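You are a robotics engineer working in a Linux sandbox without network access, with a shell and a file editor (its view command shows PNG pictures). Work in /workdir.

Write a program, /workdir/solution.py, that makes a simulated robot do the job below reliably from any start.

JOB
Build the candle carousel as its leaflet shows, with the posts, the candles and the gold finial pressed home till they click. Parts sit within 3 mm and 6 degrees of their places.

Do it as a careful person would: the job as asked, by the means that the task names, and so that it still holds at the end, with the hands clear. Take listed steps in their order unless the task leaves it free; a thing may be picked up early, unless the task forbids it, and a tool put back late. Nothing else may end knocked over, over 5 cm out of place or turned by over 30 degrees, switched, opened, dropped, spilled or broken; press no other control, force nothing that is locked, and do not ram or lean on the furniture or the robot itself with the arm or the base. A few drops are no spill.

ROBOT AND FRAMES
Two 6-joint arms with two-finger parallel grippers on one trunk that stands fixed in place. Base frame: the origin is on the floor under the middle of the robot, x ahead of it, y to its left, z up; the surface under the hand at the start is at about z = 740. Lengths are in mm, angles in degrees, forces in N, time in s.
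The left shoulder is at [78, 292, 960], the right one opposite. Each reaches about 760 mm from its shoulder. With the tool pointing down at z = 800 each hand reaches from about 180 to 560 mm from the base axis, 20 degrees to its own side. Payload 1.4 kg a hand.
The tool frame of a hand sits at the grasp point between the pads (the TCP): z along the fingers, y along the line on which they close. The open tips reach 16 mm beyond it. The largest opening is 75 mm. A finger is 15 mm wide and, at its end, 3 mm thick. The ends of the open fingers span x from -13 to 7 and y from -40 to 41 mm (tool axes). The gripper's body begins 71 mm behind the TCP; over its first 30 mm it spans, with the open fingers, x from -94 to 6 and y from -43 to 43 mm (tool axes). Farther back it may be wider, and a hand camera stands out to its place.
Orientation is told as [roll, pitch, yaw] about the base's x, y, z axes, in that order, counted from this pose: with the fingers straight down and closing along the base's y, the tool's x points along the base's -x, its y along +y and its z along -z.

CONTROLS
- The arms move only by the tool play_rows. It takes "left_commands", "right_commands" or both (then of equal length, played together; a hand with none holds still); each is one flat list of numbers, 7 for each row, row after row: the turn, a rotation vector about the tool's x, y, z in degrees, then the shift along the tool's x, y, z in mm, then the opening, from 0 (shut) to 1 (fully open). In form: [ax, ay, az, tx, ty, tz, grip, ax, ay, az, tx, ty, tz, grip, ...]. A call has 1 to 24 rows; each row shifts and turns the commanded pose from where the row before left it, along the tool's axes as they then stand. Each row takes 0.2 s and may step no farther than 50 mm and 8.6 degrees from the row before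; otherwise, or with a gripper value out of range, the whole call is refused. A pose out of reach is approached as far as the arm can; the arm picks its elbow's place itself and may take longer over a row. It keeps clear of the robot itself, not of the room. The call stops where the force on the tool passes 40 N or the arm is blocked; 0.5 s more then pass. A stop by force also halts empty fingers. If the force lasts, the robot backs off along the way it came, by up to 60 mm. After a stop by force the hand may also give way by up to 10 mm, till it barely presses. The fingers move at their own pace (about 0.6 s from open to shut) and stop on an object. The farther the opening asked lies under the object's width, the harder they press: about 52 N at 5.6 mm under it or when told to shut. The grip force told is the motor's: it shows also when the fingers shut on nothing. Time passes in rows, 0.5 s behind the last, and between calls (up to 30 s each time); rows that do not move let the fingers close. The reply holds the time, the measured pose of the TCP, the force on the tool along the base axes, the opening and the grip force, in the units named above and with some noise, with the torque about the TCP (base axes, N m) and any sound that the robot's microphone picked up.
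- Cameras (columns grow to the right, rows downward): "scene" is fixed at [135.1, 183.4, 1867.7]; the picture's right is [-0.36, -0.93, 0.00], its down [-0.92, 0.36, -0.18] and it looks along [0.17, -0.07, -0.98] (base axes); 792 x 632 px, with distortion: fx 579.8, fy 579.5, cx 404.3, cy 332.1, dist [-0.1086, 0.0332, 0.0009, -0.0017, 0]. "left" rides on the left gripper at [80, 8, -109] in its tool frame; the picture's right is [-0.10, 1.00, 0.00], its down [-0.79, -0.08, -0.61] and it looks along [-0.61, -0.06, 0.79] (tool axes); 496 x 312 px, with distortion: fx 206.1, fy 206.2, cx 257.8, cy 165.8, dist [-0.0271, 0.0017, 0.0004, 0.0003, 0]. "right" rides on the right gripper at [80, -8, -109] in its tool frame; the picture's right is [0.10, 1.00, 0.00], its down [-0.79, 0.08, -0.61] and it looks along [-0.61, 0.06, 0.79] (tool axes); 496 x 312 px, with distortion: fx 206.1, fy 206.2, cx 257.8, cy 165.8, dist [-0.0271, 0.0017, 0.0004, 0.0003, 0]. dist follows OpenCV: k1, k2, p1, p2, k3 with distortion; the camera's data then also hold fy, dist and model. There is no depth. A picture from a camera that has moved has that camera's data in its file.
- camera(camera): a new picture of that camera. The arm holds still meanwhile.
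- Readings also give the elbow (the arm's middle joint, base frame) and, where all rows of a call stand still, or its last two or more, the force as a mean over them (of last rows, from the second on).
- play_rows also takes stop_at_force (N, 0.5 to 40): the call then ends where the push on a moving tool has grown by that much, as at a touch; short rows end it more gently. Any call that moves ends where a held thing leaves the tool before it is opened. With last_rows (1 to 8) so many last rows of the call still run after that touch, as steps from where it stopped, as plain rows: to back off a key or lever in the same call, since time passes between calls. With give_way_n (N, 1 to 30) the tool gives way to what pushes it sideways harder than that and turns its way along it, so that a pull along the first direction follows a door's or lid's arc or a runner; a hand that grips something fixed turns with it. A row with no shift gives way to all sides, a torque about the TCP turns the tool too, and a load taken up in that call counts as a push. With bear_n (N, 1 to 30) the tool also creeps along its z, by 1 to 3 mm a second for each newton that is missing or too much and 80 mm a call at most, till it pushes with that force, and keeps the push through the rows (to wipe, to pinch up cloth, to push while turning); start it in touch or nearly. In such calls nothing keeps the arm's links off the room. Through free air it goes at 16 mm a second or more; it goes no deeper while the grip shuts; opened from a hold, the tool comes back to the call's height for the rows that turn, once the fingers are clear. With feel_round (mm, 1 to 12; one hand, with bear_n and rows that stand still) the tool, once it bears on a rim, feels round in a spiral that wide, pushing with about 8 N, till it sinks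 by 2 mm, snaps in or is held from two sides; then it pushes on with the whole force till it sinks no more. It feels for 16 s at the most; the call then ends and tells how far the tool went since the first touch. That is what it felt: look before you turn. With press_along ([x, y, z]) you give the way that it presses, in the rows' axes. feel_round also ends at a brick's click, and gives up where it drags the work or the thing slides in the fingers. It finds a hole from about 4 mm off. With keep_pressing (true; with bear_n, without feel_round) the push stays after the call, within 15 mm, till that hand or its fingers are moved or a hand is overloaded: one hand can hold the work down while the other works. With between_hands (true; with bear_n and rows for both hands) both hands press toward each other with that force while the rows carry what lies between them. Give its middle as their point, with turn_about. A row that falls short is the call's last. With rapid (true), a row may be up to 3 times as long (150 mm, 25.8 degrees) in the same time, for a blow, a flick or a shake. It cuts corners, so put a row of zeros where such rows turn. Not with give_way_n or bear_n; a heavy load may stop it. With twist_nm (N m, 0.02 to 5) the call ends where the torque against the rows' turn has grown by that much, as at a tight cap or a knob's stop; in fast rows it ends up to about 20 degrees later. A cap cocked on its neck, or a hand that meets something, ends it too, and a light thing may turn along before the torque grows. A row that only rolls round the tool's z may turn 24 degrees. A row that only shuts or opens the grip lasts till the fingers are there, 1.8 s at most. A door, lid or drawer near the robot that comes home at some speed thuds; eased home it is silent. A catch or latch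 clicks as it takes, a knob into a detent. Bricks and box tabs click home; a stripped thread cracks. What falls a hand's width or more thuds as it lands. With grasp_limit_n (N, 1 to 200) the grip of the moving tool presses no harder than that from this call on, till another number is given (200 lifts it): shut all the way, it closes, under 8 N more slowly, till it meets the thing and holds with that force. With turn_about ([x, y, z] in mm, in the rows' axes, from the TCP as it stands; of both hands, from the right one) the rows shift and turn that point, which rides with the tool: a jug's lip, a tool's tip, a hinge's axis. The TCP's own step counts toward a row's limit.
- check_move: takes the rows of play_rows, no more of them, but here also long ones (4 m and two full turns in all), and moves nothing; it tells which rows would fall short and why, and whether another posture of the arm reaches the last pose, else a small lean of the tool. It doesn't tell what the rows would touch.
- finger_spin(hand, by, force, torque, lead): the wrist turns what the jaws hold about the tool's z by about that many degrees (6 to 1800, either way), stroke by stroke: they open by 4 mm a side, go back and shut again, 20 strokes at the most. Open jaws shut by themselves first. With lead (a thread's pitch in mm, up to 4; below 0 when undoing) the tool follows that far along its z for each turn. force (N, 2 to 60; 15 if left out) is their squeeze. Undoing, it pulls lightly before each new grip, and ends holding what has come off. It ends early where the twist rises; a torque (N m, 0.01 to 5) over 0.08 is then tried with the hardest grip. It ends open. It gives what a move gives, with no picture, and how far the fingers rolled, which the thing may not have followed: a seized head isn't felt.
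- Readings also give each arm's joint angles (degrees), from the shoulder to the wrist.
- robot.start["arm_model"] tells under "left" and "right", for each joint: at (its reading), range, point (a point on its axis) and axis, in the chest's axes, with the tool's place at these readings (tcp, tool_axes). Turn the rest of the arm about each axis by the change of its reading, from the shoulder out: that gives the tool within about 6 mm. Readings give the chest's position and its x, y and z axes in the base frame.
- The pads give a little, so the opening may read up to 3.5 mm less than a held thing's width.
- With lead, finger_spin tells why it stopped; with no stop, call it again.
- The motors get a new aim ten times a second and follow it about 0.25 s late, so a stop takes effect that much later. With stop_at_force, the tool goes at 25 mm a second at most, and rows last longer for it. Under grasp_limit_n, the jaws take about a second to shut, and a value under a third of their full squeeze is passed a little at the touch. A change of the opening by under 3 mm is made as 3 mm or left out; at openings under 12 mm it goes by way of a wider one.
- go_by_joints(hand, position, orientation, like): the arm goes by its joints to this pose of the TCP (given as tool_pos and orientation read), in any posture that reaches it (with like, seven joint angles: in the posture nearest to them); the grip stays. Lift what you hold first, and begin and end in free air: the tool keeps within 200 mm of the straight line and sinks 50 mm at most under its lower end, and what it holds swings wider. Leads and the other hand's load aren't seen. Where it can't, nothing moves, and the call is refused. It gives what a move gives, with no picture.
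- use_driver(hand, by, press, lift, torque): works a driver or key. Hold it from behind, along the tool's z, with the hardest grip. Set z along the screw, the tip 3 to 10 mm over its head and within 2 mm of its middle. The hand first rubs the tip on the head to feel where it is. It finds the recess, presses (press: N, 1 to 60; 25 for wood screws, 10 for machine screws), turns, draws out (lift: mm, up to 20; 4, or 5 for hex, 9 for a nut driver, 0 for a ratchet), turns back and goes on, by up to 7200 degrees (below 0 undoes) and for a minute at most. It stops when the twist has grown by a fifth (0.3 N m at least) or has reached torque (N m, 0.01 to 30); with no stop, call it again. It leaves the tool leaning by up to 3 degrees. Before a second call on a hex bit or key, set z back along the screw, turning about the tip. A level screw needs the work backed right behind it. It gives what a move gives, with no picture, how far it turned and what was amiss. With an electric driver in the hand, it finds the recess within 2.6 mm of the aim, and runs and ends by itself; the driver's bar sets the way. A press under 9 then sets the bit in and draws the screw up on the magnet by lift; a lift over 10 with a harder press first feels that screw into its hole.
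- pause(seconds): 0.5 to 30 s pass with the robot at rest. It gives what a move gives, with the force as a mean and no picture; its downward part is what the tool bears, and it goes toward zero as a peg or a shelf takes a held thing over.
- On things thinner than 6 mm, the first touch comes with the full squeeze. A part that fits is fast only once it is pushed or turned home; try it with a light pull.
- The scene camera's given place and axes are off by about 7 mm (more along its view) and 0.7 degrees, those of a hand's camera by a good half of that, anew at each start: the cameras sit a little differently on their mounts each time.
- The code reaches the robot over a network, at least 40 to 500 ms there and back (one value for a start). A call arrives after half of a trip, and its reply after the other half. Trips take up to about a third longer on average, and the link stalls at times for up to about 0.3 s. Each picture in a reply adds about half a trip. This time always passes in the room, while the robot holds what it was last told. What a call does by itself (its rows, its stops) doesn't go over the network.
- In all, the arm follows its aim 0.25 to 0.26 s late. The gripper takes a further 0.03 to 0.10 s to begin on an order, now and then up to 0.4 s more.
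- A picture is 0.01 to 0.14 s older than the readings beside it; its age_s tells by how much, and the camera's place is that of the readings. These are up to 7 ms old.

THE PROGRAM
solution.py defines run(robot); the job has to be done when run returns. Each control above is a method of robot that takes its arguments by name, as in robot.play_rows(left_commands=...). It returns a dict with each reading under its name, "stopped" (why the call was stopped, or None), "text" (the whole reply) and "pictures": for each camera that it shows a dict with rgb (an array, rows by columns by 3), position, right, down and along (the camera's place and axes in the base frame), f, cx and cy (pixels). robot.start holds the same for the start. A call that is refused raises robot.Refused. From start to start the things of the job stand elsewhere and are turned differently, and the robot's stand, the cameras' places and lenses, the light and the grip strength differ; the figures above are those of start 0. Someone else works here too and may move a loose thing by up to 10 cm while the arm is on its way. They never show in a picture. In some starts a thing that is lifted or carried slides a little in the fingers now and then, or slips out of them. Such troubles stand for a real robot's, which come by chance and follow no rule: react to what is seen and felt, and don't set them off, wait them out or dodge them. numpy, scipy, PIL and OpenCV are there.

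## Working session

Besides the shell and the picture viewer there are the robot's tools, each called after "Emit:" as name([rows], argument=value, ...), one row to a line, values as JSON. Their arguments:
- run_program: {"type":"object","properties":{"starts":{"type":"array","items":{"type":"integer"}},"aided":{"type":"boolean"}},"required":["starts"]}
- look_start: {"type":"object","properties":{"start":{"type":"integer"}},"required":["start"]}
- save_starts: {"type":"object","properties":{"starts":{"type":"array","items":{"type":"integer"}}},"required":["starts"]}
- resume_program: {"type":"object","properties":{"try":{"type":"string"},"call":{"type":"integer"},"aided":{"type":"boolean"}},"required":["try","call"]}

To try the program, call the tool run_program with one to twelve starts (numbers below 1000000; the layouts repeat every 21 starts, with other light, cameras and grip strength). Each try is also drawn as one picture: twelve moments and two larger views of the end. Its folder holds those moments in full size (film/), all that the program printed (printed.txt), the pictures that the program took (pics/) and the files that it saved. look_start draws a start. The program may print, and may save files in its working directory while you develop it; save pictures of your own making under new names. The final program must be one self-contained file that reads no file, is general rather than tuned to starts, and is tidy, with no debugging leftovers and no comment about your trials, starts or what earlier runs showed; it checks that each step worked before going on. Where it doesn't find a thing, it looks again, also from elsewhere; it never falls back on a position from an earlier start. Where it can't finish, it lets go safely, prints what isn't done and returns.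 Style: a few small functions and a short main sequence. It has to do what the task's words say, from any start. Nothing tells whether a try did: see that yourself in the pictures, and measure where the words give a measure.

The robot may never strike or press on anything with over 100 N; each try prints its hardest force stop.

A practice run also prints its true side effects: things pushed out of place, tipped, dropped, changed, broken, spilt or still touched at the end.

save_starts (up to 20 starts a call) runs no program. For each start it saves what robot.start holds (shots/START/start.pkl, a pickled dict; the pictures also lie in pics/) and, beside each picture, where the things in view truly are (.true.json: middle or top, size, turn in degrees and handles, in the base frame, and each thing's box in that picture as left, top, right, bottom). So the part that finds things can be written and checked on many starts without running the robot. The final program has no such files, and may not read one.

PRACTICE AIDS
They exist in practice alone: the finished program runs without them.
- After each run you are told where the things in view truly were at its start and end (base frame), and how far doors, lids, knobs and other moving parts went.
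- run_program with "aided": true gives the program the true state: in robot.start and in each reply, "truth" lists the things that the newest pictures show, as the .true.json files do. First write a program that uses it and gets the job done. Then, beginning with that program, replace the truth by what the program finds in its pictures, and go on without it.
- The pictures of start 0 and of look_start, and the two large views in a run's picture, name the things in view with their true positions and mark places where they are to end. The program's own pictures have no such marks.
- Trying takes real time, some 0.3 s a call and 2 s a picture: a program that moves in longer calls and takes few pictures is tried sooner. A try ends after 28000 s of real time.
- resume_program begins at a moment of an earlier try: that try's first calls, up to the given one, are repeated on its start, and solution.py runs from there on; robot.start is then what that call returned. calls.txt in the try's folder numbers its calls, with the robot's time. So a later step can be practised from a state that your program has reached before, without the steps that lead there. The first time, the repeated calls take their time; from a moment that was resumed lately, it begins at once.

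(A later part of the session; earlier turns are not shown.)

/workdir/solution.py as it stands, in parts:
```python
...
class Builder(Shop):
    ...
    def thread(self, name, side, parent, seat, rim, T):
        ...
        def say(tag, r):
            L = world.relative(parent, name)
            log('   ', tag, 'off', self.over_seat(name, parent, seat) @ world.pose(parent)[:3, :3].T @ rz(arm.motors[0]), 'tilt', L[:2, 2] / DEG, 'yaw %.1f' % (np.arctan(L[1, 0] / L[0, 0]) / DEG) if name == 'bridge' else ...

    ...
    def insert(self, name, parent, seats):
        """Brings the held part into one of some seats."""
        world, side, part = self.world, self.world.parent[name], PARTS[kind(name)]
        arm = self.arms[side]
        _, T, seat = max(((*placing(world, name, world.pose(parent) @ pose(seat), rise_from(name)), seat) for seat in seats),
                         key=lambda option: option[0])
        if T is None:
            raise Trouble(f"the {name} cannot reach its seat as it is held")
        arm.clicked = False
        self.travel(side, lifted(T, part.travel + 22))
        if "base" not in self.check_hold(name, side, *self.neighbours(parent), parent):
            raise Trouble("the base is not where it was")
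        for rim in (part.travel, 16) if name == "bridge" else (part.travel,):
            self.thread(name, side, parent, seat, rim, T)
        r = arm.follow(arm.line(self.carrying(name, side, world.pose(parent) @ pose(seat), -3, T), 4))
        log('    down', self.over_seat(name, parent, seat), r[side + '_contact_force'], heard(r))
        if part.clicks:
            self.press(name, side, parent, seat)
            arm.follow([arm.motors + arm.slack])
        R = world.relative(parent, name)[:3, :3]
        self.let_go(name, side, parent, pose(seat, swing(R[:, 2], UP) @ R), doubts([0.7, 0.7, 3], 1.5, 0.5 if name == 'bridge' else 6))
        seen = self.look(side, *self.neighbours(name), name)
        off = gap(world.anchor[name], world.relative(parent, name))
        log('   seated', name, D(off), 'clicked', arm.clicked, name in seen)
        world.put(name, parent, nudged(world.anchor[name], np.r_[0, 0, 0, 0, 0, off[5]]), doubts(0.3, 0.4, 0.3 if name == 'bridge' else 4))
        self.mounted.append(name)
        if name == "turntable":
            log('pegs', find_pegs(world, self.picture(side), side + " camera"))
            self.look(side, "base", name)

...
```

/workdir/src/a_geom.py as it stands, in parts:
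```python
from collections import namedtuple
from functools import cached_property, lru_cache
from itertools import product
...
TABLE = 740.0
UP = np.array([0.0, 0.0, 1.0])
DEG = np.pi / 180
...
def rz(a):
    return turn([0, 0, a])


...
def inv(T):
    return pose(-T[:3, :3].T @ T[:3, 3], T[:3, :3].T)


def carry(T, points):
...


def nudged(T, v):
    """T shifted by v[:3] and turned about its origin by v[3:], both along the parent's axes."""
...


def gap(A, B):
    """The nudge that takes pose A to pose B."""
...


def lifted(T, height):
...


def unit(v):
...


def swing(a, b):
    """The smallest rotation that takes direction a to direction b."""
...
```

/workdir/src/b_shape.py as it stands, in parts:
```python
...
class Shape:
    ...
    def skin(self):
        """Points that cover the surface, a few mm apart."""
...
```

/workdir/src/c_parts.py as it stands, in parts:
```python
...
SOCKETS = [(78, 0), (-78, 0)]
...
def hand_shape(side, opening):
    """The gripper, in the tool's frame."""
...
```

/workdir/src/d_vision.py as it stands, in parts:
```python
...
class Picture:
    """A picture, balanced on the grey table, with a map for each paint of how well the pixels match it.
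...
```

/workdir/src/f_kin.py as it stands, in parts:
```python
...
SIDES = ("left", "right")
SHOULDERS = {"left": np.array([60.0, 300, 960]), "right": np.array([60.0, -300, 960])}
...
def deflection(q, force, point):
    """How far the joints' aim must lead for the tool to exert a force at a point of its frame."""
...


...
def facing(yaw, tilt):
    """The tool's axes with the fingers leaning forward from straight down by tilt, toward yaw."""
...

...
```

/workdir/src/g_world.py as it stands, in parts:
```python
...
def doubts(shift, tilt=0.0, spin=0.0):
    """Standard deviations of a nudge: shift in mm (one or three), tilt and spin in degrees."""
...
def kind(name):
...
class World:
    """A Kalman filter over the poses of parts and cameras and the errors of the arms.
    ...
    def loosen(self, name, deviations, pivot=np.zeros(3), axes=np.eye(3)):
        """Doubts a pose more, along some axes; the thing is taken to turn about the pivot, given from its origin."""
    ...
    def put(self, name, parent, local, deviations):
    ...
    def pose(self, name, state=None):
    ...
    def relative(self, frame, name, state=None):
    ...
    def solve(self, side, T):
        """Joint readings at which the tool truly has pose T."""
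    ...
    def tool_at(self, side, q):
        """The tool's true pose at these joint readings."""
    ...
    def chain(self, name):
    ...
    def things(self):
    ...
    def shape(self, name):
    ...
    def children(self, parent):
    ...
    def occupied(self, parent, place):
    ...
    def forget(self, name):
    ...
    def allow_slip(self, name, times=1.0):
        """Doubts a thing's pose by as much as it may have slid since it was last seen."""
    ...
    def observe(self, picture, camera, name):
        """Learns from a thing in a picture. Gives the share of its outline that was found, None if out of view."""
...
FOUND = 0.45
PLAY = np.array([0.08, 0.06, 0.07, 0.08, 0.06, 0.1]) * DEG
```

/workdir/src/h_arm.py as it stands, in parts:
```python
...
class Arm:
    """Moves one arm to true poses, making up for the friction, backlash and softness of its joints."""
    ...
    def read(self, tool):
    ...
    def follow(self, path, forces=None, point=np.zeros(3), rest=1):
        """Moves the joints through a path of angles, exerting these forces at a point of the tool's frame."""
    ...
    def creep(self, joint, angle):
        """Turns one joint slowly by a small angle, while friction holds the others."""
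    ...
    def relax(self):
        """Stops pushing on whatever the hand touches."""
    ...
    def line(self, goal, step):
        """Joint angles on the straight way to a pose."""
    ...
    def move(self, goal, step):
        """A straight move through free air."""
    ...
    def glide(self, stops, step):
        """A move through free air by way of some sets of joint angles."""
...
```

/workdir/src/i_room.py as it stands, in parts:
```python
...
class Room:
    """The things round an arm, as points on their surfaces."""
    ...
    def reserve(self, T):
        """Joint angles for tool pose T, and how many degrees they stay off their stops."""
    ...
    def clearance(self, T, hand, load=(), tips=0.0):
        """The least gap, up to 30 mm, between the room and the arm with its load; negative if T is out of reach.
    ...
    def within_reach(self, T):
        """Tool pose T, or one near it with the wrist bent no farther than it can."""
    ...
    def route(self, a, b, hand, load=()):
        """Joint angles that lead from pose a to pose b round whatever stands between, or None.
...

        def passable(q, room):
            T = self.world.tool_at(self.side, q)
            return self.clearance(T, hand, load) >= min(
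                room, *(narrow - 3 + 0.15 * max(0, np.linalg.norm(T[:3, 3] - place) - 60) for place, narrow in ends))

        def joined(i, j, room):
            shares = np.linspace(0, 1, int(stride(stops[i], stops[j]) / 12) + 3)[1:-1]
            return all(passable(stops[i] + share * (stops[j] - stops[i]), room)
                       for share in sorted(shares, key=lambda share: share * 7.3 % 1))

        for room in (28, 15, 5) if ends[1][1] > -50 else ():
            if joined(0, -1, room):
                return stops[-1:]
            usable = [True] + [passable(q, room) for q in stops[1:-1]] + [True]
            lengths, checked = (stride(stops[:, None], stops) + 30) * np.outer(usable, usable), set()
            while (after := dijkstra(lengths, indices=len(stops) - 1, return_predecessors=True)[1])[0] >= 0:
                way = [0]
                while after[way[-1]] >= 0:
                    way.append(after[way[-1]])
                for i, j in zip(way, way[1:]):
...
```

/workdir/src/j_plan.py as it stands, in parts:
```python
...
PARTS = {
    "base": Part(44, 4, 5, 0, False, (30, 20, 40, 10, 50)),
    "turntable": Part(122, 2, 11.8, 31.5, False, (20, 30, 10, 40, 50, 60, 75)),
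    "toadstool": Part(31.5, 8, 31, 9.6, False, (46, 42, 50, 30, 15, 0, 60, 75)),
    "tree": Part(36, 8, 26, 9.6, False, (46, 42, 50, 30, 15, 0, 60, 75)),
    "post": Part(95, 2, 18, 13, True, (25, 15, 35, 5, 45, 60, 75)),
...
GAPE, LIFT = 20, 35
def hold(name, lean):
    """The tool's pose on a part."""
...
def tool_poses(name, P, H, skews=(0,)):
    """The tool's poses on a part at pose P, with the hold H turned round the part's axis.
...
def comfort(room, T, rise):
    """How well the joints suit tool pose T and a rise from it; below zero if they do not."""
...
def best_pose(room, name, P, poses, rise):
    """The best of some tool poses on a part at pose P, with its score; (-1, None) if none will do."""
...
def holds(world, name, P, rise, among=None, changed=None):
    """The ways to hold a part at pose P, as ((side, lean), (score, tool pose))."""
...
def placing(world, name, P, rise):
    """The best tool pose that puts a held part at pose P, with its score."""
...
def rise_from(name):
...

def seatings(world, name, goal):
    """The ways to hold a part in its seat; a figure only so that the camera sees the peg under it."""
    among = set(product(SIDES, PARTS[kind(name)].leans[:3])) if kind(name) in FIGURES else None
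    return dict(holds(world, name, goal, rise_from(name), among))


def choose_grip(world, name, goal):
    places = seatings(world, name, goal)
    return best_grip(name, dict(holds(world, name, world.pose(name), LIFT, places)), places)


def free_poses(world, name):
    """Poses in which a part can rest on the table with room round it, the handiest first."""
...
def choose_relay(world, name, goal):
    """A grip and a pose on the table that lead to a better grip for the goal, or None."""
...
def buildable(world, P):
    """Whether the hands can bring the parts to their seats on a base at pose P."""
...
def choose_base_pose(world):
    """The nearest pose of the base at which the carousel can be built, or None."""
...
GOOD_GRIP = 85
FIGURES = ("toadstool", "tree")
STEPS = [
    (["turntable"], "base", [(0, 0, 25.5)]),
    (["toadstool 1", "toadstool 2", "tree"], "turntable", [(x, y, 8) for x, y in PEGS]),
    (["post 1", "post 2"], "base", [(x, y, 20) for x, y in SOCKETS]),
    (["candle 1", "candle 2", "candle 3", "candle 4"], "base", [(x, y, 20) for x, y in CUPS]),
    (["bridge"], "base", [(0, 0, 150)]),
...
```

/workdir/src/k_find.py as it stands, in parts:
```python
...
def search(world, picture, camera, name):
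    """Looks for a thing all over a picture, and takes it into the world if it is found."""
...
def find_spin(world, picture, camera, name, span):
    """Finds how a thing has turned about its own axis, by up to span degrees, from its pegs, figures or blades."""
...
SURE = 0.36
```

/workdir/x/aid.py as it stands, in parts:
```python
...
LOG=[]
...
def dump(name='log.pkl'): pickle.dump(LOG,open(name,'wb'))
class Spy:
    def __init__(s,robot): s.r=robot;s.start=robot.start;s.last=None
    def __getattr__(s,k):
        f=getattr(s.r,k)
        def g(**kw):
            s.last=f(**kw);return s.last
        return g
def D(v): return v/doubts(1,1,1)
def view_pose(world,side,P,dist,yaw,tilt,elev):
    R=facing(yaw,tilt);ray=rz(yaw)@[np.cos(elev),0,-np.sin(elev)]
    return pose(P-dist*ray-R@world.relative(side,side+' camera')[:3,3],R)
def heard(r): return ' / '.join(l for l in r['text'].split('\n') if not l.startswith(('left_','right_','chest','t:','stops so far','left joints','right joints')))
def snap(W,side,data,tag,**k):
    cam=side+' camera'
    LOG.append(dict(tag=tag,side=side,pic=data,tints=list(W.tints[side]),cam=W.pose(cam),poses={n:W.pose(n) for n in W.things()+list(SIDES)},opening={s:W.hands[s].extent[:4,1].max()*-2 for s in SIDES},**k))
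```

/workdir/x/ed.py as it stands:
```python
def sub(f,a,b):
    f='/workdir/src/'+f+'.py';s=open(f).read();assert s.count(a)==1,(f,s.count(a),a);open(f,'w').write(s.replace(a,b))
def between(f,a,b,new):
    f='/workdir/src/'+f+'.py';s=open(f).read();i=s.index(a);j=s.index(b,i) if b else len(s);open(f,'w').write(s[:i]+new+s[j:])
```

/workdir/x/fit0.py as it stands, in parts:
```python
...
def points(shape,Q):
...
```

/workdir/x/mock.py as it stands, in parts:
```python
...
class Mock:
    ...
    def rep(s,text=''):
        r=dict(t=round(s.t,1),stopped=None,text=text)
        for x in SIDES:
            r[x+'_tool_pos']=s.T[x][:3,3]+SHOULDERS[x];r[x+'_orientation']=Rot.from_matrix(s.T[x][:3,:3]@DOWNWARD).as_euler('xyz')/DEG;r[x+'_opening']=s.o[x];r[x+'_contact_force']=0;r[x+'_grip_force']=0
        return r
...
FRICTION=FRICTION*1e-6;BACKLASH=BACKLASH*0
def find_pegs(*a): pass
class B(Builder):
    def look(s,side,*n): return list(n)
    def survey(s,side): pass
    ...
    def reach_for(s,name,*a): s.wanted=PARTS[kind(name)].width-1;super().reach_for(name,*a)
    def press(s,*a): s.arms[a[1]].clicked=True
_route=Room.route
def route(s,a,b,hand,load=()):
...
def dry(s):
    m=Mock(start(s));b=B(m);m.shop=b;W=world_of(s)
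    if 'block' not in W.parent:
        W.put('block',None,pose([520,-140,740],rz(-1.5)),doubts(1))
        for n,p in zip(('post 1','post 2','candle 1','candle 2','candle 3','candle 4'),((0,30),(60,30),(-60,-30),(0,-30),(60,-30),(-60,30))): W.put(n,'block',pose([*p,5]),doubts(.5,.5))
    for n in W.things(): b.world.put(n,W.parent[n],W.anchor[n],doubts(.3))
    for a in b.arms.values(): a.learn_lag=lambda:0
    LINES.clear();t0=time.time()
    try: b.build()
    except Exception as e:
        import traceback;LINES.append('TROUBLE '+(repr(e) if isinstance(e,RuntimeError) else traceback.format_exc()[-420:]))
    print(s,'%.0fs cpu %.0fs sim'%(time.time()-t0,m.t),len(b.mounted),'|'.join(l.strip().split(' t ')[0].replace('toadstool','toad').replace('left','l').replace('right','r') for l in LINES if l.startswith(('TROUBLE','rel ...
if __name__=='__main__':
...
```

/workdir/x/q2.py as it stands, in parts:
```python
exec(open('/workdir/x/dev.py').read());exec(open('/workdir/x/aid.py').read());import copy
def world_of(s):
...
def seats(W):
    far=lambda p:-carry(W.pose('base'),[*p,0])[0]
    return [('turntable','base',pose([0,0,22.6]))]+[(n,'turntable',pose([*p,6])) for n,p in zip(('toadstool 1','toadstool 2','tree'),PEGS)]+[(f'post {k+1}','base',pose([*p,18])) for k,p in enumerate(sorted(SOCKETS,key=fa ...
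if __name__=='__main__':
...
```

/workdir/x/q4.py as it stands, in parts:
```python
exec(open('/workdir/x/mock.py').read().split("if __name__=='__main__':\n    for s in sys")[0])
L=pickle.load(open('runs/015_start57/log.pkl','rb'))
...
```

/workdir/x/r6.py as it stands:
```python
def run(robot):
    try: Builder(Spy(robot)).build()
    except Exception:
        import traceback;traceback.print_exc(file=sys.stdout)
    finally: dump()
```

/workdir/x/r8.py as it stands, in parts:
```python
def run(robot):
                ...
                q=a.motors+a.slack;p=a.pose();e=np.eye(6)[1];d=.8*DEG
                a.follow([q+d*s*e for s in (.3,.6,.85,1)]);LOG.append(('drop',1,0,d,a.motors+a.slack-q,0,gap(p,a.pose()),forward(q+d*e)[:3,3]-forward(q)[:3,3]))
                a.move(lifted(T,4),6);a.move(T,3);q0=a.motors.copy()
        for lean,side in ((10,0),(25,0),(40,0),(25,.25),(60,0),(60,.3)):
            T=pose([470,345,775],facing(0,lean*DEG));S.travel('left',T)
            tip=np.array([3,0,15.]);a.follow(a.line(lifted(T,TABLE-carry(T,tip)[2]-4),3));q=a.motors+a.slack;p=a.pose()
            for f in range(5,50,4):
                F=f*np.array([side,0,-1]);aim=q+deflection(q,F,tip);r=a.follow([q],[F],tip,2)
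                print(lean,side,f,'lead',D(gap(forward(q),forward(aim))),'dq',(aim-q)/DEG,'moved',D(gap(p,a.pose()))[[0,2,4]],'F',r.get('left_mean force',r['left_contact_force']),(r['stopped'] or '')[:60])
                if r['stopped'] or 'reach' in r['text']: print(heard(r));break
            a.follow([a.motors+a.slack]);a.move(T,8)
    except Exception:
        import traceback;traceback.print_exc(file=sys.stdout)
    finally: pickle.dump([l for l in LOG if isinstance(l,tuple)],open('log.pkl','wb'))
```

```bash
cd /workdir && sed -i 's/passable(q, room)/passable(q, berth)/; s/room, \*(narrow/berth, *(narrow/; s/joined(i, j, room)/joined(i, j, berth)/; s/stops\[i\]), room)/stops[i]), berth)/; s/for room in (28/for berth in (28/; s/joined(0, -1, room)/joined(0, -1, berth)/' src/i_room.py && cat > src/l_shop.py <<'E'


# ---------------------------------------------------------------- looking round

class Trouble(Exception):
    """A step did not go as planned."""


BIG = ["base", "block", "fan", "turntable", "bridge"]
THINGS = BIG + ["toadstool 1", "toadstool 2", "tree", "finial", "post 1", "post 2"] + [f"candle {k}" for k in range(1, 5)]
LOOKOUTS = [(440, 230), (480, -200), (400, 450), (330, 30), (560, 40), (330, -400), (570, 400), (570, -380), (260, 280)]
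SAFE_HEIGHT = TABLE + 190


class Shop:
    """The robot at the table, with what it knows."""

    def __init__(self, robot):
        self.robot, self.world = robot, World(robot.start)
        self.arms = {side: Arm(robot, self.world, side) for side in SIDES}
        self.parked, self.hands_seen, self.last_seen = set(), set(), {}

    def travel(self, side, T, floor=TABLE, step=36.0):
        """Takes a hand and what it holds to pose T, round everything else."""
        world, arm = self.world, self.arms[side]
        held = world.children(side)
        load = carry(world.relative(side, held[0]), world.shape(held[0]).skin[::3]) if held else ()
        room = Room(world, side, max(T[0, 3], arm.pose()[0, 3]) + 35, floor)
        way = room.route(arm.pose(), T, hand_shape(side, round(max(arm.opening, arm.width))), load)
        if way is None:
            raise Trouble(f"the {side} hand has no free way")
        self.parked.discard(side)
        reply = arm.glide(way, step)
        log('   travel', side, len(way), 'err', gap(T, arm.pose())[:3], 't', reply['t'], heard(reply))  #D
        if reply["stopped"] or np.linalg.norm(gap(T, arm.pose())[:3]) > 25:
            raise Trouble(f"the {side} hand did not arrive")

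    def back_off(self, side):
        """Draws a hand away from the work: straight up if it holds a part, else the roomiest way."""
        arm, held = self.arms[side], self.world.children(side)
        T, hand = arm.pose(), self.world.hands[side]
        room = Room(self.world, side, T[0, 3] + 35)
        ways = [(0, rise_from(held[0])), (0, 20)] if held else [(65, 0), (35, 35), (0, 60), (0, 35), (30, 0)]
        ends = [lifted(T @ pose([0, 0, -back]), up) for back, up in ways]
        narrows = [min(room.clearance(nudged(T, gap(T, X) * share), hand) for share in (0.3, 0.6, 1)) for X in ends]
        if max(narrows) > -50:
            arm.move(ends[np.argmax(np.minimum(narrows, 0 if held else 30))], step=12)

    def park(self, *sides):
        for side in sides:
            if side not in self.parked:
                bearing = (105 if side == "left" else -105) * DEG
                self.travel(side, pose(SHOULDERS[side] + rz(bearing) @ [290, 0, 75], facing(bearing, 15 * DEG)))
                self.parked.add(side)

    def use(self, side):
        """Clears the table for one arm."""
        self.park(*(other for other in SIDES if other != side))
        return self.arms[side]

    def view(self, point, distance, floor=TABLE):
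        """Points one hand's camera at a place from about this distance. Gives that hand's side."""
        options = []
        for side in (side for side in SIDES if not self.world.children(side)):
            room, hand = Room(self.world, side, 0, floor), hand_shape(side, 75)
            bearing = np.arctan2(*(point - SHOULDERS[side])[1::-1])
            for tilt, aside, farther in product((0, 12, 25, 40), (0, -25, 25, -50, 50), (1, 1.2, 1.5)):
                R, ray = (facing(bearing + aside * DEG, angle * DEG) for angle in (tilt, tilt + 20))
                T = pose(point - farther * distance * ray[:, 2] - R @ self.world.stated_mount[side][:3, 3], R)
                cost = abs(tilt - 20) + abs(aside) / 2 + 100 * farther + np.linalg.norm(point - SHOULDERS[side]) / 5
                options.append((cost, room, hand, T))
        for _, room, hand, T in sorted(options, key=lambda option: option[0]):
            if room.reserve(T)[1] > 8 and room.clearance(T, hand) > 22:
                self.use(room.side).opening = 75
                self.travel(room.side, T, floor)
                return room.side
        raise Trouble("no hand can look there")

    def picture(self, side):
        """A picture from a hand's camera, or with side "scene" from the fixed one."""
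        if side == "scene":
            return Picture(self.robot.camera(camera=side)["pictures"][side], self.world.tints[side])
        picture, state = self.arms[side].picture(), (side, round(self.arms[side].width / 12))
        if state not in self.hands_seen:
            self.hands_seen.add(state)
            self.world.observe(picture, side + " camera", side)
        return picture

    def look(self, side, *names, spins=()):
        """Brings the poses of some things up to date. Gives those that are where they should be.

        spins tells which of them may have turned on the spot, and by how many degrees."""
        world, picture, camera, seen = self.world, self.picture(side), side + " camera", []
        out, before = [], freeze(self)  #D
        for name in names:
            e, e2 = world.relative(camera, name), world.relative(world.parent[name], name)  #D
            found = world.observe(picture, camera, name)
            if name in spins and find_spin(world, picture, camera, name, spins[name]):
                found = world.observe(picture, camera, name)
            if (found or 0) >= FOUND:
                seen.append(name)
            if found is not None: out.append(f'{name} {found:.2f} ' + '%.1f/%.1f' % tuple(np.linalg.norm(carry(a, world.shape(name).middle) - carry(b, world.shape(name).middle)) for a, b in ((e, world.relative(camera, name)), (e2, world.relative(world.parent[name], name)))))  #D
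        snap(self, side, 'look', before=before, names=names, spins=spins); log('   look', len(LOG) - 1, ', '.join(out))  #D
        return seen

    def survey(self, side):
        """Checks everything that a camera shows, and looks for what is missing or has moved."""
        world, picture, camera = self.world, self.picture(side), side + " camera"
        out, before = [], freeze(self)  #D
        shares = {name: world.observe(picture, camera, name) for name in self.known()}
        out += [f'{n} {f:.2f}' for n, f in shares.items() if f is not None]  #D
        for name, found in shares.items():
            if found is not None and found < FOUND and world.parent.get(name, "") is None:
                score = search(world, picture, camera, name)
                out.append(f'RE {name} {score:.2f}')  #D
                if score < SURE and found < 0.2 and side != "scene" and not world.children(name):
                    self.lose(name)
        for name in self.missing():
            score = search(world, picture, camera, name)
            out.append(f'NEW {name} {score:.2f}')  #D
        snap(self, side, 'survey', before=before); log('   survey', side, len(LOG) - 1, ', '.join(out))  #D

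    def known(self):
        """The things whose places are known, each after what it stands on."""
        return sorted((name for name in THINGS if name in self.world.parent), key=lambda name: len(self.world.chain(name)))

    def missing(self):
        return [name for name in THINGS if name not in self.world.parent]

    def lose(self, name):
        self.last_seen[name] = self.world.pose(name)[:2, 3]
        self.world.forget(name)

    def find_missing(self, first=()):
        """Looks from one place after the other until everything is found."""
        for point in [*(self.last_seen[name] for name in self.missing() if name in self.last_seen), *first, *LOOKOUTS]:
            if self.missing():
                with suppress(Trouble):
                    self.survey(self.view(np.r_[point, TABLE], 340, SAFE_HEIGHT))

    def take_stock(self):
        self.survey("scene")
        self.park(*SIDES)
        self.survey("scene")
        for point in LOOKOUTS[:2]:
            self.survey(self.view(np.r_[point, TABLE], 340, SAFE_HEIGHT))
        self.find_missing([self.world.pose("block")[:2, 3]] if "block" in self.world.parent else [])

    def inspect(self, name):
        """Looks closely at a thing that lies on its side, to be sure which way it points."""
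        side = self.view(carry(self.world.pose(name), self.world.shape(name).middle), 200)
        self.lose(name)
        self.survey(side)
        if name not in self.world.parent:
            raise Trouble(f"the {name} is not where it was")
E
cat > src/m_work.py <<'E'


# ---------------------------------------------------------------- handling parts

class Handler(Shop):
    """Takes parts and puts them down."""

    def landmarks(self, name):
        """The other things that stand on the same foot as this one."""
        foot = self.world.chain(name)[-1]
        return [other for other in self.known() if other != name and self.world.chain(other)[-1] == foot
                and kind(other) != "candle"]

    def held(self):
        """The part in the fingers, if any."""
        for side, arm in self.arms.items():
            for name in self.world.children(side):
                if arm.width > PARTS[kind(name)].width - 4.5:
                    return name
                print(f"the {name} slipped out of the fingers")
                log('SLIPPED', name, arm.pose()[:3, 3], heard(arm.reply))  #D
                self.lose(name)
        return None

    def reach_for(self, name, side, T):
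        """Brings the open fingers round a part, to pose T as the part stands now."""
        world, arm = self.world, self.use(side)
        arm.opening, on_part = PARTS[kind(name)].width + GAPE, inv(world.pose(name)) @ T
        room, hand = Room(world, side, T[0, 3] + 35), hand_shape(side, arm.opening)
        stands = [room.within_reach(lifted(T @ pose([0, 0, -back]), up))
                  for back, up in ((90, 0), (50, 40), (0, 75), (65, 0), (0, 50), (0, 35))]
        self.travel(side, max(stands, key=lambda X: min(room.clearance(X, hand), 15)))
        if name not in self.look(side, *self.landmarks(name), name):
            raise Trouble(f"the {name} is not where it was")
        self.travel(side, world.pose(name) @ on_part, step=15)
        self.look(side, *self.landmarks(name), name)
        for _ in range(3):
            off = gap(arm.pose(), world.pose(name) @ on_part)[:3] @ arm.pose()[:3, :3]
            log('   grasp err', off)  #D
            if np.abs(off).max() < 2.2:
                break
            arm.move(world.pose(name) @ on_part, 10)
        if np.abs(off).max() > 6:
            raise Trouble(f"the fingers did not get round the {name}")

    def close_on(self, name, side):
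        """Shuts the fingers, which centres the part between them and lays it flat against them."""
        world, arm, part = self.world, self.arms[side], PARTS[kind(name)]
        arm.grip(0)
        log('   width', arm.width, arm.reply[side + '_grip_force'], heard(arm.reply))  #D
        if not -4 < arm.width - part.width < 2.5:
            arm.grip(part.width + GAPE)
            raise Trouble(f"the fingers did not close on the {name}")
        L, flat = world.relative(side, name), np.array([1, 0, 1])
        R = swing(L[:3, 2], unit(L[:3, 2] * flat)) @ L[:3, :3]
        if name == "bridge":
            R = swing(R[:, 0], unit(R[:, 0] * flat)) @ R
        world.put(name, side, pose(carry(L, part.height * UP) * flat - part.height * R[:, 2], R), doubts(0))
        world.loosen(name, np.r_[0.7, 0.3, 0.7, np.array([0.5, 1.2, 0.5]) * DEG], part.height * R[:, 2])

    def check_hold(self, name, *others, spins=()):
        """Makes sure that a part is still in the fingers and finds how it sits there. Gives the others that were seen."""
        if self.held() != name:
            raise Trouble(f"the {name} is lost")
        side = self.world.parent[name]
        seen = self.look(side, *others, name, spins=spins)
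        if name not in seen:
            self.world.allow_slip(name, 3)
            if name not in self.look(side, name, spins={"fan": 23}):
                raise Trouble(f"the {name} sits badly in the fingers")
        return set(seen) - {name}

    def take(self, name, grip):
        self.reach_for(name, grip.side, grip.pick)
        self.close_on(name, grip.side)
        arm = self.arms[grip.side]
        arm.move(lifted(arm.pose(), lift_for(name)), step=10)
        log('   lifted', arm.width, heard(arm.reply))  #D
        self.check_hold(name, spins={"fan": 23})
        log('   in hand', D(gap(self.world.anchor[name], self.world.relative(grip.side, name))))  #D

    def let_go(self, name, side, parent, local, deviations):
        """Opens the fingers on a part that now rests at a pose in its parent, and draws the hand back."""
        self.arms[side].relax()
        self.arms[side].grip(PARTS[kind(name)].width + GAPE)
        self.world.put(name, parent, local, deviations)
        self.back_off(side)

    def carrying(self, name, S, T):
        """The tool's pose, turned as near to T as can be, that gives the held part the place and the axis of S."""
        L = self.world.relative(self.world.parent[name], name)
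        R = T[:3, :3] @ L[:3, :3]
        R = swing(R[:, 2], S[:3, 2]) @ R
        if name == "bridge":
            R = swing(R[:, 0], S[:3, 0] * np.sign(S[:3, 0] @ R[:, 0])) @ R
        return pose(S[:3, 3], R) @ inv(L)

    def set_down(self, name, poses):
        """Puts the held part on the table, in the first of these poses that the hand can give it."""
        side = self.world.parent[name]
        arm = self.arms[side]
        for P in poses:
            T = placing(self.world, name, P, 25)[1]
            if T is not None:
                break
        else:
            raise Trouble(f"there is no place for the {name}")
        self.travel(side, lifted(T, 25))
        self.check_hold(name)
        arm.follow(arm.line(lifted(self.carrying(name, P, T), -3), 4))
        here = self.world.pose(name)
        rest = pose(np.r_[here[:2, 3], P[2, 3]], swing(here[:3, 2], P[:3, 2]) @ here[:3, :3])
        self.let_go(name, side, None, rest, doubts([4, 4, 0.4], 0.2 if P[2, 2] > 0.7 else 2, 5))
        self.look(side, name)
E
cat > src/n_seat.py <<'E'


# ---------------------------------------------------------------- seating a part

# The spots that are tried in turn round the place where a seat seems to be: away from the arm, and to its left.
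TRIES = [(0, 0), (0, 0), (-1.6, 0), (1.6, 0), (-3.2, 0), (3.2, 0), (0, 1.5), (0, -1.5)]
CREEP_SCATTER = {0: 0.1 * DEG, 2: 0.18 * DEG, 3: 0.19 * DEG, 4: 0.14 * DEG, 5: 0.14 * DEG}
DIP = np.eye(6)[1]


class Seating:
    """Brings the held part into one seat."""

    def __init__(self, handler, name, parent, seat):
        self.handler, self.world, self.name, self.parent, self.seat = handler, handler.world, name, parent, seat
        self.side, self.part = handler.world.parent[name], PARTS[kind(name)]
        self.arm, self.shift = handler.arms[self.side], np.zeros(3)

    def target(self, height):
        return pose(self.shift) @ self.world.pose(self.parent) @ pose(self.seat + height * UP)

    def goal(self, height):
        return self.handler.carrying(self.name, self.target(height), self.stance)

    def off(self):
        """Where the part's foot is from its seat."""
        return self.world.relative(self.parent, self.name)[:3, 3] - self.seat

    def say(self, tag):  #D
        w, r = self.world, self.arm.reply; L = w.relative(self.parent, self.name)  #D
        log('   ', tag, self.off() @ w.pose(self.parent)[:3, :3].T @ rz(self.arm.motors[0]), 'tilt %.1f' % (np.hypot(*L[:2, 2]) / DEG), 'yaw %.1f' % (np.arctan(L[1, 0] / L[0, 0]) / DEG) if self.name == 'bridge' else '', 'F', np.round(r.get(self.side + '_mean force', r[self.side + '_contact_force'])), 't', r['t'], heard(r))  #D

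    def look(self, spin=0):
        spins = {"turntable": spin} if spin and kind(self.name) in FIGURES else ()
        others = [other for other in self.handler.known() if "base" in self.world.chain(other) and kind(other) != "candle"]
        if not self.handler.check_hold(self.name, *others, spins=spins) - {"toadstool 1", "toadstool 2", "tree"}:
            raise Trouble("the base is not where it was")

    def landing(self, q, rim):
        """By how much the part misses at a rim, and leans, if the shoulder alone lowers it from joint angles q;
        and the angle that the shoulder has to go for each mm."""
        marks = np.array([(*socket, 0) for socket in SOCKETS] if self.name == "bridge" else [(0, 0, 0)])
        seat, L = inv(self.target(rim)), self.world.relative(self.side, self.name)
        now, lower = (seat @ self.world.tool_at(self.side, q + angle * DIP) @ L for angle in (0, 0.01))
        fall = now[2, 3] - lower[2, 3]
        there = nudged(now, gap(now, lower) * now[2, 3] / fall)
        return np.r_[(carry(there, marks) - np.sign(now[0, 0]) * marks)[:, :2].ravel(), 15 * there[:2, 2]], 0.01 / fall

    def line_up(self, rim):
        """Corrects the aim with one joint at a time. Tells whether there was anything to correct."""
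        for count in range(7):
            q, options = self.arm.motors + self.arm.slack, []
            miss = self.landing(q, rim)[0]
            log('      miss', miss, 'z %.1f' % self.off()[2])  #D
            if np.hypot(miss[:-2:2], miss[1:-2:2]).max() < 0.65 or self.off()[2] < rim + 2:
                return count > 0
            for joint, scatter in CREEP_SCATTER.items():
                rate = (self.landing(q + np.eye(6)[joint] * 1e-3, rim)[0] - miss) * 1e3
                angle = np.clip(-rate @ miss / (rate @ rate), -DEG, DEG)
                options.append((np.sum((miss + rate * angle) ** 2) + rate @ rate * scatter ** 2, joint, angle))
            log('      creep', min(options)[1] + 1, '%.2f' % (min(options)[2] / DEG))  #D
            self.arm.creep(*min(options)[1:])
        return True

    def sink(self, height, enough, step):
        """Lowers the part, with a light push if need be. Tells whether it got down far enough."""
        for beyond in (0, 7):
            self.arm.follow(self.arm.line(self.goal(height - beyond), step))
            self.say('sink')  #D
            if self.off()[2] < enough:
                return True
        return False

    def attempt(self, rim, above):
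        """One try to get past the rim and down to the seat, from a height above the rim."""
        arm = self.arm
        q = self.world.solve(self.side, self.goal(rim))
        arm.move(self.world.tool_at(self.side, q - above * self.landing(q, rim)[1] * DIP), step=6)
        self.say('hover')  #D
        self.look(spin=20)
        if self.line_up(rim):
            self.look()
            self.line_up(rim)
        arm.creep(1, (self.off()[2] - rim + 2.5) * self.landing(arm.motors, rim)[1])
        self.say('drop')  #D
        loose = 5 if self.part.clicks else 2.5
        if not (self.sink(rim - 7.5, rim - 4.5, 2) and self.sink(-2.5, loose, 4)):
            return False
        arm.relax()
        self.world.loosen(self.side + " play", 2 * PLAY)
        self.look()
        self.say('in')  #D
        return np.hypot(*self.off()[:2]) < 3 and self.off()[2] < loose + 0.5

    def thread(self, stance):
        """Lowers the part into its seat, with the tool turned about as in this stance."""
        self.stance = stance
        self.handler.travel(self.side, lifted(stance, self.part.travel + 22))
        self.look(spin=60)
        if self.name == "bridge":
            self.arm.move(self.goal(self.part.travel + 8), step=6)
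            self.look()
        rim, above = (17, 10) if self.name == "bridge" else (self.part.travel, 6)
        for spot in TRIES:
            self.shift = rz(self.arm.motors[0]) @ [*spot, 0]
            if self.attempt(rim, above):
                return
            self.say('MISS')  #D
            self.arm.move(lifted(self.arm.pose(), max(rim + above - self.off()[2], 0) + 5), step=6)
            self.look(spin=60)
        raise Trouble(f"the {self.name} did not go into its seat")

    def push(self, newtons):
        """A downward force, leaning outward the more the harder it is, which spares the wrist."""
        return newtons * (rz(self.arm.motors[0])[:, 0] * newtons / 200 - UP)

    def can_press(self):
        foot = self.world.relative(self.side, self.name)[:3, 3]
        return np.abs(deflection(self.arm.motors, self.push(40), foot)[3:]).max() < 19 * DEG

    def press(self):
        """Pushes the part down, harder and harder, till it clicks."""
        arm = self.arm
        q, foot, level = arm.motors + arm.slack, self.world.relative(self.side, self.name)[:3, 3], self.off()[2]
        for newtons in (8, 15, 22, 28, 34, 40, 45, 50):
            if arm.clicked:
                break
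            reply = arm.follow([q] * 2, [self.push(newtons - 3), self.push(newtons)], foot, 2)
            self.say(f'press {newtons}')  #D
            if reply["stopped"] or self.off()[2] < min(level, 0) - 5 - 0.35 * newtons:
                break
        if not arm.clicked:
            arm.relax()
            raise Trouble(f"the {self.name} did not click")

    def release(self):
        """Lets go, and checks that the part stays in its seat."""
        world, name, parent = self.world, self.name, self.parent
        R = world.relative(parent, name)[:3, :3]
        home, spin = pose(self.seat, swing(R[:, 2], UP) @ R), 0.5 if name == "bridge" else 5
        self.handler.let_go(name, self.side, parent, home, doubts([0.8, 0.8, 2.5], 1.5, spin))
        seen = name in self.handler.look(self.side, *self.handler.landmarks(name), name, spins={name: 60} if name == "turntable" else ())
        off = gap(world.anchor[name], world.relative(parent, name))
        log('   seated', name, D(off), 'clicked', self.arm.clicked, seen)  #D
        if self.arm.clicked or seen and np.hypot(*off[:2]) < 2.5 and off[2] < (6 if self.part.clicks else 3):
            firm = self.arm.clicked or not self.part.clicks
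            world.put(name, parent, nudged(world.anchor[name], off * [0, 0, not firm, 0, 0, 1]), doubts(0.35, 0.5, spin / 2))
        elif seen:
            world.put(name, None, world.pose(name), doubts(1, 1, spin))
            raise Trouble(f"the {name} does not sit right")
        else:
            self.handler.lose(name)
            raise Trouble(f"the {name} did not stay in its seat")
E
cat > src/o_build.py <<'E'


# ---------------------------------------------------------------- building

class Builder(Handler):
    """Goes through the leaflet's steps."""

    def __init__(self, robot):
        super().__init__(robot)
        self.clicked, self.spins, self.stock_taken = set(), 0, False

    def done(self, name, parent):
        return self.world.parent.get(name) == parent and (name in self.clicked or not PARTS[kind(name)].clicks)

    def open_steps(self):
        """The steps that are not done, each with the parts that it still lacks."""
        steps = [([name for name in names if not self.done(name, parent)], parent, seats) for names, parent, seats in STEPS]
        return [step for step in steps if step[0]]

    def free_seats(self, parent, seats):
        """The seats that may be filled next: any peg, else the farthest one."""
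        free = sorted((np.array(seat, float) for seat in seats if not self.world.occupied(parent, seat)),
                      key=lambda seat: -carry(self.world.pose(parent), seat)[0])
        return free if parent == "turntable" else free[:1]

    def finish(self, seating):
        """Presses the part home if it takes that and the hand stands well for it, and lets go."""
        if seating.part.clicks and (seating.arm.clicked or seating.can_press()):
            seating.press()
            self.clicked.add(seating.name)
        seating.release()

    def insert(self, name, parent, seats):
        """Brings the held part into one of some seats."""
        world = self.world
        _, T, seat = max(((*placing(world, name, world.pose(parent) @ pose(seat), rise_from(name)), seat) for seat in seats),
                         key=lambda option: option[0])
        if T is None:
            self.set_down(name, free_poses(world, name))
            raise Trouble(f"the {name} could not reach its seat as it was held")
        seating = Seating(self, name, parent, seat)
        seating.arm.clicked = False
        seating.thread(T)
        self.finish(seating)

    def press_home(self, name, parent, seats):
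        """Takes a part that sits loosely in its seat from above, and presses it home."""
        world = self.world
        seat = min(np.array(seats, float), key=lambda seat: np.linalg.norm(seat - world.anchor[name][:3, 3]))
        ways = holds(world, name, world.pose(name), 15, set(product(SIDES, range(5, 43))))
        (side, lean), (_, T) = max(ways, key=lambda way: way[1][0] - abs(way[0][1] - 22) / 2, default=[(None, None)] * 2)
        if side is None:
            raise Trouble(f"no hand can press the {name}")
        log(name, 'regrip', side, lean)  #D
        self.reach_for(name, side, T)
        self.arms[side].clicked = False
        self.close_on(name, side)
        self.finish(Seating(self, name, parent, seat))

    def spin_turntable(self, angle):
        """Turns the turntable by its shaft, by up to this angle."""
        world, strokes = self.world, []
        P, way = world.pose("turntable"), int(np.sign(angle))
        for side, lean in product(SIDES, (15, 30, 45)):
            room, hand, run = Room(world, side, P[0, 3] + 35), hand_shape(side, PARTS["turntable"].width + GAPE), []
            for T in tool_poses("turntable", P, hold("turntable", lean))[::way]:
                score = comfort(room, T, 0)
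                run = run + [(score, T)] if score > 0 and room.clearance(T, hand) > 6 else []
                part = run[-max(round(abs(angle) / (10 * DEG)), 2) - 1:]
                if len(part) > 1:
                    strokes.append((10 * len(part) + min(score for score, _ in part), side, [T for _, T in part]))
        if not strokes:
            raise Trouble("no hand can turn the turntable")
        _, side, poses = max(strokes, key=lambda stroke: stroke[0])
        log('  spin', angle / DEG, side, len(poses))  #D
        arm = self.arms[side]
        self.reach_for("turntable", side, poses[0])
        arm.grip(0)
        L, start, P = world.relative(side, "turntable"), arm.pose(), world.pose("turntable")
        arm.follow([world.solve(side, P @ pose([0, 0, 0], rz(way * 5 * DEG * k)) @ inv(P) @ start)
                    for k in range(1, 2 * len(poses) - 1)])
        R = (inv(world.pose("base")) @ arm.pose() @ L)[:3, :3]
        log('   spun', (inv(world.pose("base")) @ arm.pose() @ L)[:3, 3], arm.reply[side + '_contact_force'], arm.width, heard(arm.reply))  #D
        self.let_go("turntable", side, "base", pose(STEPS[0][2][0], swing(R[:, 2], UP) @ R), doubts(0.35, 0.5, 4))
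        self.look(side, "base", "turntable", *world.children("turntable"), spins={"turntable": 40})

    def face_peg(self, name, seats):
        """Turns the turntable so that a free peg faces the arm that takes this figure."""
        P = self.world.pose("turntable")
        side = max(holds(self.world, name, self.world.pose(name), LIFT), default=[["left"]],
                   key=lambda way: way[1][0] - np.linalg.norm(SHOULDERS[way[0][0]] - P[:3, 3]) / 10)[0][0]
        shoulder = carry(inv(P), SHOULDERS[side])
        self.spin_turntable(min((np.angle(complex(*shoulder[:2]) / complex(*seat[:2])) for seat in seats), key=abs))

    def slide_base(self, goal):
        """Slides the bare base by its pin to a pose."""
        world, options, P = self.world, [], self.world.pose("base")
        log('move base', D(gap(P, goal)))  #D
        for side, lean in product(SIDES, PARTS["base"].leans):
            room = Room(world, side)
            poses = [T for T in tool_poses("base", P, hold("base", lean)) if comfort(room, goal @ inv(P) @ T, 25) > 25]
            options.append((*best_pose(room, "base", P, poses, 25), side))
        score, T, side = max(options, key=lambda option: option[0])
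        if score < 0:
            raise Trouble("no hand can reach the base")
        arm = self.arms[side]
        self.reach_for("base", side, T)
        arm.grip(0)
        L = world.relative(side, "base")
        path = arm.line(goal @ inv(L), 8)
        arm.follow(path, [3.5 * UP + unit(gap(P, goal)[:3])] * len(path))
        now = arm.pose() @ L
        log('   dragged', D(gap(goal, now)), arm.reply[side + '_contact_force'], arm.width)  #D
        flat = pose(np.r_[now[:2, 3], TABLE], swing(now[:3, 2], UP) @ now[:3, :3])
        self.let_go("base", side, None, flat, doubts([5, 5, 0.3], 0.1, 6))
        self.look(side, "base")

    def bring_base_near(self):
        """Puts the bare base where the hands can build on it, if it does not stand so."""
        for _ in range(3):
            goal = None if buildable(self.world, self.world.pose("base")) else choose_base_pose(self.world)
            if goal is None:
                return
            self.slide_base(goal)

    def fetch(self, names, parent, seats):
        """Takes one of these parts so that it can go into one of these seats, or does what that needs first."""
        world = self.world
        self.survey("scene")
        self.find_missing()
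        names = [name for name in names if name in world.parent]
        if not names or parent not in world.parent:
            raise Trouble("a part cannot be found")
        if not world.children("base"):
            self.bring_base_near()
        for name in names:
            if world.pose(name)[2, 2] < 0.7:
                self.inspect(name)
        seats, on_pegs = self.free_seats(parent, seats), kind(names[0]) in FIGURES
        options = [(grip, name) for name in names for seat in seats
                   for grip in [choose_grip(world, name, world.pose(parent) @ pose(seat))] if grip]
        grip, name = max(options, key=lambda option: option[0].score, default=(None, names[0]))
        log(name, grip and '%.0f %s %d' % grip[:3], 't', max(a.reply['t'] for a in self.arms.values()))  #D
        if on_pegs and (not grip or grip.score < GOOD_GRIP) and self.spins < 2:
            self.spins += 1
            return self.face_peg(name, seats)
        if grip:
            self.spins = 0
            return self.take(name, grip)
        relay = next(filter(None, (choose_relay(world, name, world.pose(parent) @ pose(seat)) for seat in seats)), None)
        if not relay:
            self.spins = 0
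            raise Trouble(f"no hand can take the {name} to its seat")
        log('relay', relay[0][:3], relay[1][:3, 3], relay[1][:3, 2])  #D
        self.take(name, relay[0])
        return self.set_down(name, [relay[1], *free_poses(world, name)])

    def advance(self, names, parent, seats):
        """Does the next thing that a step needs."""
        held, loose = self.held(), [name for name in names if self.world.parent.get(name) == parent]
        if not self.stock_taken:
            self.take_stock()
            self.stock_taken = True
        elif held in names and parent in self.world.parent:
            self.insert(held, parent, self.free_seats(parent, seats))
        elif held:
            self.set_down(held, free_poses(self.world, held))
        elif loose:
            self.press_home(loose[0], parent, seats)
        else:
            self.fetch(names, parent, seats)

    def recover(self, troubles):
        """Draws the hands back and looks round; after repeated trouble puts the held part aside."""
        name = self.held()
        for side, arm in self.arms.items():
            if side not in self.parked:
                if not self.world.children(side):
                    arm.grip(min(75, max(arm.opening, arm.width + GAPE)))
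                self.back_off(side)
                self.survey(side)
        self.survey("scene")
        if name and troubles % 3 == 0:
            self.set_down(name, free_poses(self.world, name))

    def build(self):
        """Works till all steps are done, or till one part has given too much trouble."""
        troubles, shaken = Counter(), False
        while steps := self.open_steps():
            stage = len(steps), len(steps[0][0])
            try:
                if shaken:
                    shaken = False
                    self.recover(troubles[stage])
                else:
                    self.advance(*steps[0])
            except Trouble as trouble:
                print(trouble)
                log('TROUBLE', trouble)  #D
                troubles[stage], shaken = troubles[stage] + 1, True
                if troubles[stage] > PATIENCE:
                    return

    def clear_hands(self):
        """Puts down whatever is still held and takes both hands away."""
        if name := self.held():
            with suppress(Trouble):
                self.back_off(self.world.parent[name])
                self.set_down(name, free_poses(self.world, name))
        for side in SIDES:
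            for _ in range(3):
                try:
                    self.park(side)
                except Trouble:
                    self.back_off(side)


PATIENCE = 7
E
python3 - <<'E'
import sys;sys.path.insert(0,'x')
from ed import *
sub('a_geom','from collections import namedtuple\n','from collections import Counter, namedtuple\nfrom contextlib import suppress\n')
sub('j_plan','def seatings(','''def lift_for(name):
    return max(LIFT, rise_from(name))


def seatings(''')
sub('j_plan','dict(holds(world, name, world.pose(name), LIFT, places))','dict(holds(world, name, world.pose(name), lift_for(name), places))')
s=open('x/aid.py').read()
s=s[:s.index('class Spy')]+'''class Spy:
    def __init__(s,robot): s.r=robot;s.start=robot.start;s.last=None;s.n=0
    def __getattr__(s,k):
        f=getattr(s.r,k)
        def g(**kw):
            s.last=f(**kw);s.n+=1
            h=heard(s.last)
            if k=='camera' and 'heard' in h or 'thud' in h or 'left the' in h: log('   !!',h)
            return s.last
        return g
def D(v): return v/doubts(1,1,1)
def log(*words): print(*words,flush=True,file=open('log.txt','a'))
def view_pose(world,side,P,dist,yaw,tilt,elev):
    R=facing(yaw,tilt);ray=rz(yaw)@[np.cos(elev),0,-np.sin(elev)]
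    return pose(P-dist*ray-R@world.relative(side,side+' camera')[:3,3],R)
def heard(r): return ' / '.join(l for l in r['text'].split('\\n') if not l.startswith(('left_','right_','chest','t:','stops so far','left joints','right joints')))
def freeze(S):
    W={k:v for k,v in vars(S.world).items() if k!='hands'}
    A={s:{k:v for k,v in vars(a).items() if k not in('robot','world','reply')} for s,a in S.arms.items()}
    return pickle.dumps((W,A,{k:v for k,v in vars(S).items() if k not in('robot','world','arms')}))
def thaw(S,blob):
    W,A,rest=pickle.loads(blob);vars(S.world).update(W);vars(S).update(rest)
    for s,a in S.arms.items(): vars(a).update(A[s]);S.world.hands[s]=hand_shape(s,round(a.width*4)/4)
def snap(S,side,tag,**k):
    W=S.world;cam=side+' camera';r=S.robot.last
    LOG.append(dict(tag=tag,side=side,pic=r['pictures'][side],truth=r.get('truth'),t=r.get('t'),call=S.robot.n,tints=list(W.tints[side]),cam=W.pose(cam),poses={n:W.pose(n) for n in W.things()+list(SIDES)},parents=dict(W.parent),opening={s:W.hands[s].extent[:4,1].max()*-2 for s in SIDES},**k))
'''
open('x/aid.py','w').write(s)
open('x/r6.py','w').write('''def run(robot):
    try:
        builder=Builder(Spy(robot));builder.build();builder.clear_hands();print('OPEN',[n for s in builder.open_steps() for n in s[0]])
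    except Exception:
        import traceback;traceback.print_exc(file=sys.stdout)
    finally: dump()
''')
s=open('x/mock.py').read()
s=s.replace("def find_pegs(*a): pass\n","def freeze(*a): pass\ndef snap(*a,**k): pass\ndef _press(s): s.arm.clicked=True\nSeating.press=_press\n").replace("def look(s,side,*n):","def look(s,side,*n,**k):").replace("    def press(s,*a): s.arms[a[1]].clicked=True\n","").replace("len(b.mounted)","'OPEN' if b.open_steps() else 'ok'").replace("try: b.build()","try: b.build();b.clear_hands()").replace("'  spin','no '","'  spin','finial','no '")
open('x/mock.py','w').write(s)
s=open('x/q2.py').read().replace('22.6','25.5').replace('*p,6]','*p,8]').replace('*p,18]','*p,20]').replace('148','150').replace('145','145.4');open('x/q2.py','w').write(s)
E
grep -n "^def log" -r src; (python3 x/mock.py 0 2 4 6 8 10 12 14 16 18 20 > /tmp/m0.txt 2>&1 &) ; timeout 560 python3 x/mock.py 1 3 5 7 9 11 13 15 17 19 > /tmp/m1.txt 2>&1; cat /tmp/m0.txt /tmp/m1.txt | cut -c1-400
```

```text
0 18s cpu 614s sim ok spin 179.0506185696125 l 19|finial 101 r 100|finial regrip l 25
2 17s cpu 526s sim ok finial 106 l 70|finial regrip l 25
4 17s cpu 584s sim ok spin 155.20871628882222 l 15|finial 71 l 56|finial regrip l 35
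6 18s cpu 541s sim ok spin 120.16650442191948 r 13|finial 102 r 84|finial regrip r 25
8 16s cpu 542s sim ok spin 147.7985546021951 l 16|relay (np.float64(105.64765637265802), 'l', 15) [340.  80. 740.] [0. 0. 1.]|finial 103 l 56|finial regrip l 25
10 18s cpu 586s sim ok spin 123.9773573535415 l 13|finial 67 l 84|finial regrip l 25
12 19s cpu 601s sim ok spin -177.4161477201149 l 19|finial 77 l -68|finial regrip l 25
the left hand has no free way
the left hand has no free way
14 24s cpu 595s sim ok spin -171.93151225695638 l 18|no route reach_for [549.  13. 990.] c30 r6 q[-30.  50. -55. -21.  15.  90.] [454.  69. 889.] c10 r13 q[-30.  45. -29. -15.  15.  90.]|TROUBLE the l hand has no free way|spin -171.93151225695638 l 18|no route reach_for [549.  13. 990.] c30 r6 q[-30.  50. -55. -21.  15.  90.] [454.  69. 889.] c10 r13 q[-30.  45. -29. -15.  15.  90.]|TROUBLE the l 
16 23s cpu 625s sim ok move base [-40.   0.   0.   0.   0.   0.]|spin 161.65026494091984 l 14|relay (np.float64(94.45099664744706), 'r', 42) [380. 180. 740.] [0. 0. 1.]|finial 101 l 70|finial regrip l 35
18 19s cpu 583s sim ok finial 106 l 70|finial regrip l 25
20 21s cpu 594s sim ok move base [ 0.  0.  0.  0.  0. 22.]|spin -148.27336852482475 l 16|finial 106 r 70|finial regrip l 25
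1 17s cpu 577s sim ok finial 102 l 84|finial regrip l 25
3 19s cpu 615s sim ok spin -151.68722309810474 r 16|finial 105 l 62|finial regrip r 25
5 18s cpu 601s sim ok spin 123.92284320082143 l 13|finial 103 l 62|finial regrip l 25
the left hand has no free way
the left hand has no free way
the left hand has no free way
the left hand has no free way
the left hand has no free way
the left hand has no free way
the left hand has no free way
the left hand has no free way
7 48s cpu 610s sim OPEN move base [-20.   0.   0.   0.   0.   0.]|spin -132.91144367894853 l 14|finial None|relay (np.float64(102.10413231527443), 'l', 115) [366.08 240.   749.15] [0.99 0.   0.1 ]|finial 104 l 70|no route reach_for [360. 246. 827.] c30 r40 q[ -7.   7.  45. -73. -12. -26.] [385. 240. 810.] c9 r25 q[ -6.  44.  -3. -27.  -4.  16.]|TROUBLE the l hand has no free way|finial 104 l 70|no
9 18s cpu 553s sim ok finial 103 l 56|finial regrip r 25
11 19s cpu 582s sim ok spin 151.4351451254952 l 16|finial 101 l 56|finial regrip l 25
13 18s cpu 620s sim ok spin 127.32472703034087 l 14|finial 106 l 84|finial regrip r 35
15 25s cpu 651s sim ok move base [-20.   0.   0.   0.   0. -22.]|spin -172.67568391752036 l 16|finial 103 l 62|finial regrip l 25
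17 24s cpu 559s sim ok move base [-20.   0.   0.   0.   0. -22.]|spin -129.97551871858798 r 14|finial 105 l 62|finial regrip r 35
19 18s cpu 565s sim ok spin 124.31386209846866 l 13|finial 99 l 56|finial regrip l 25
```

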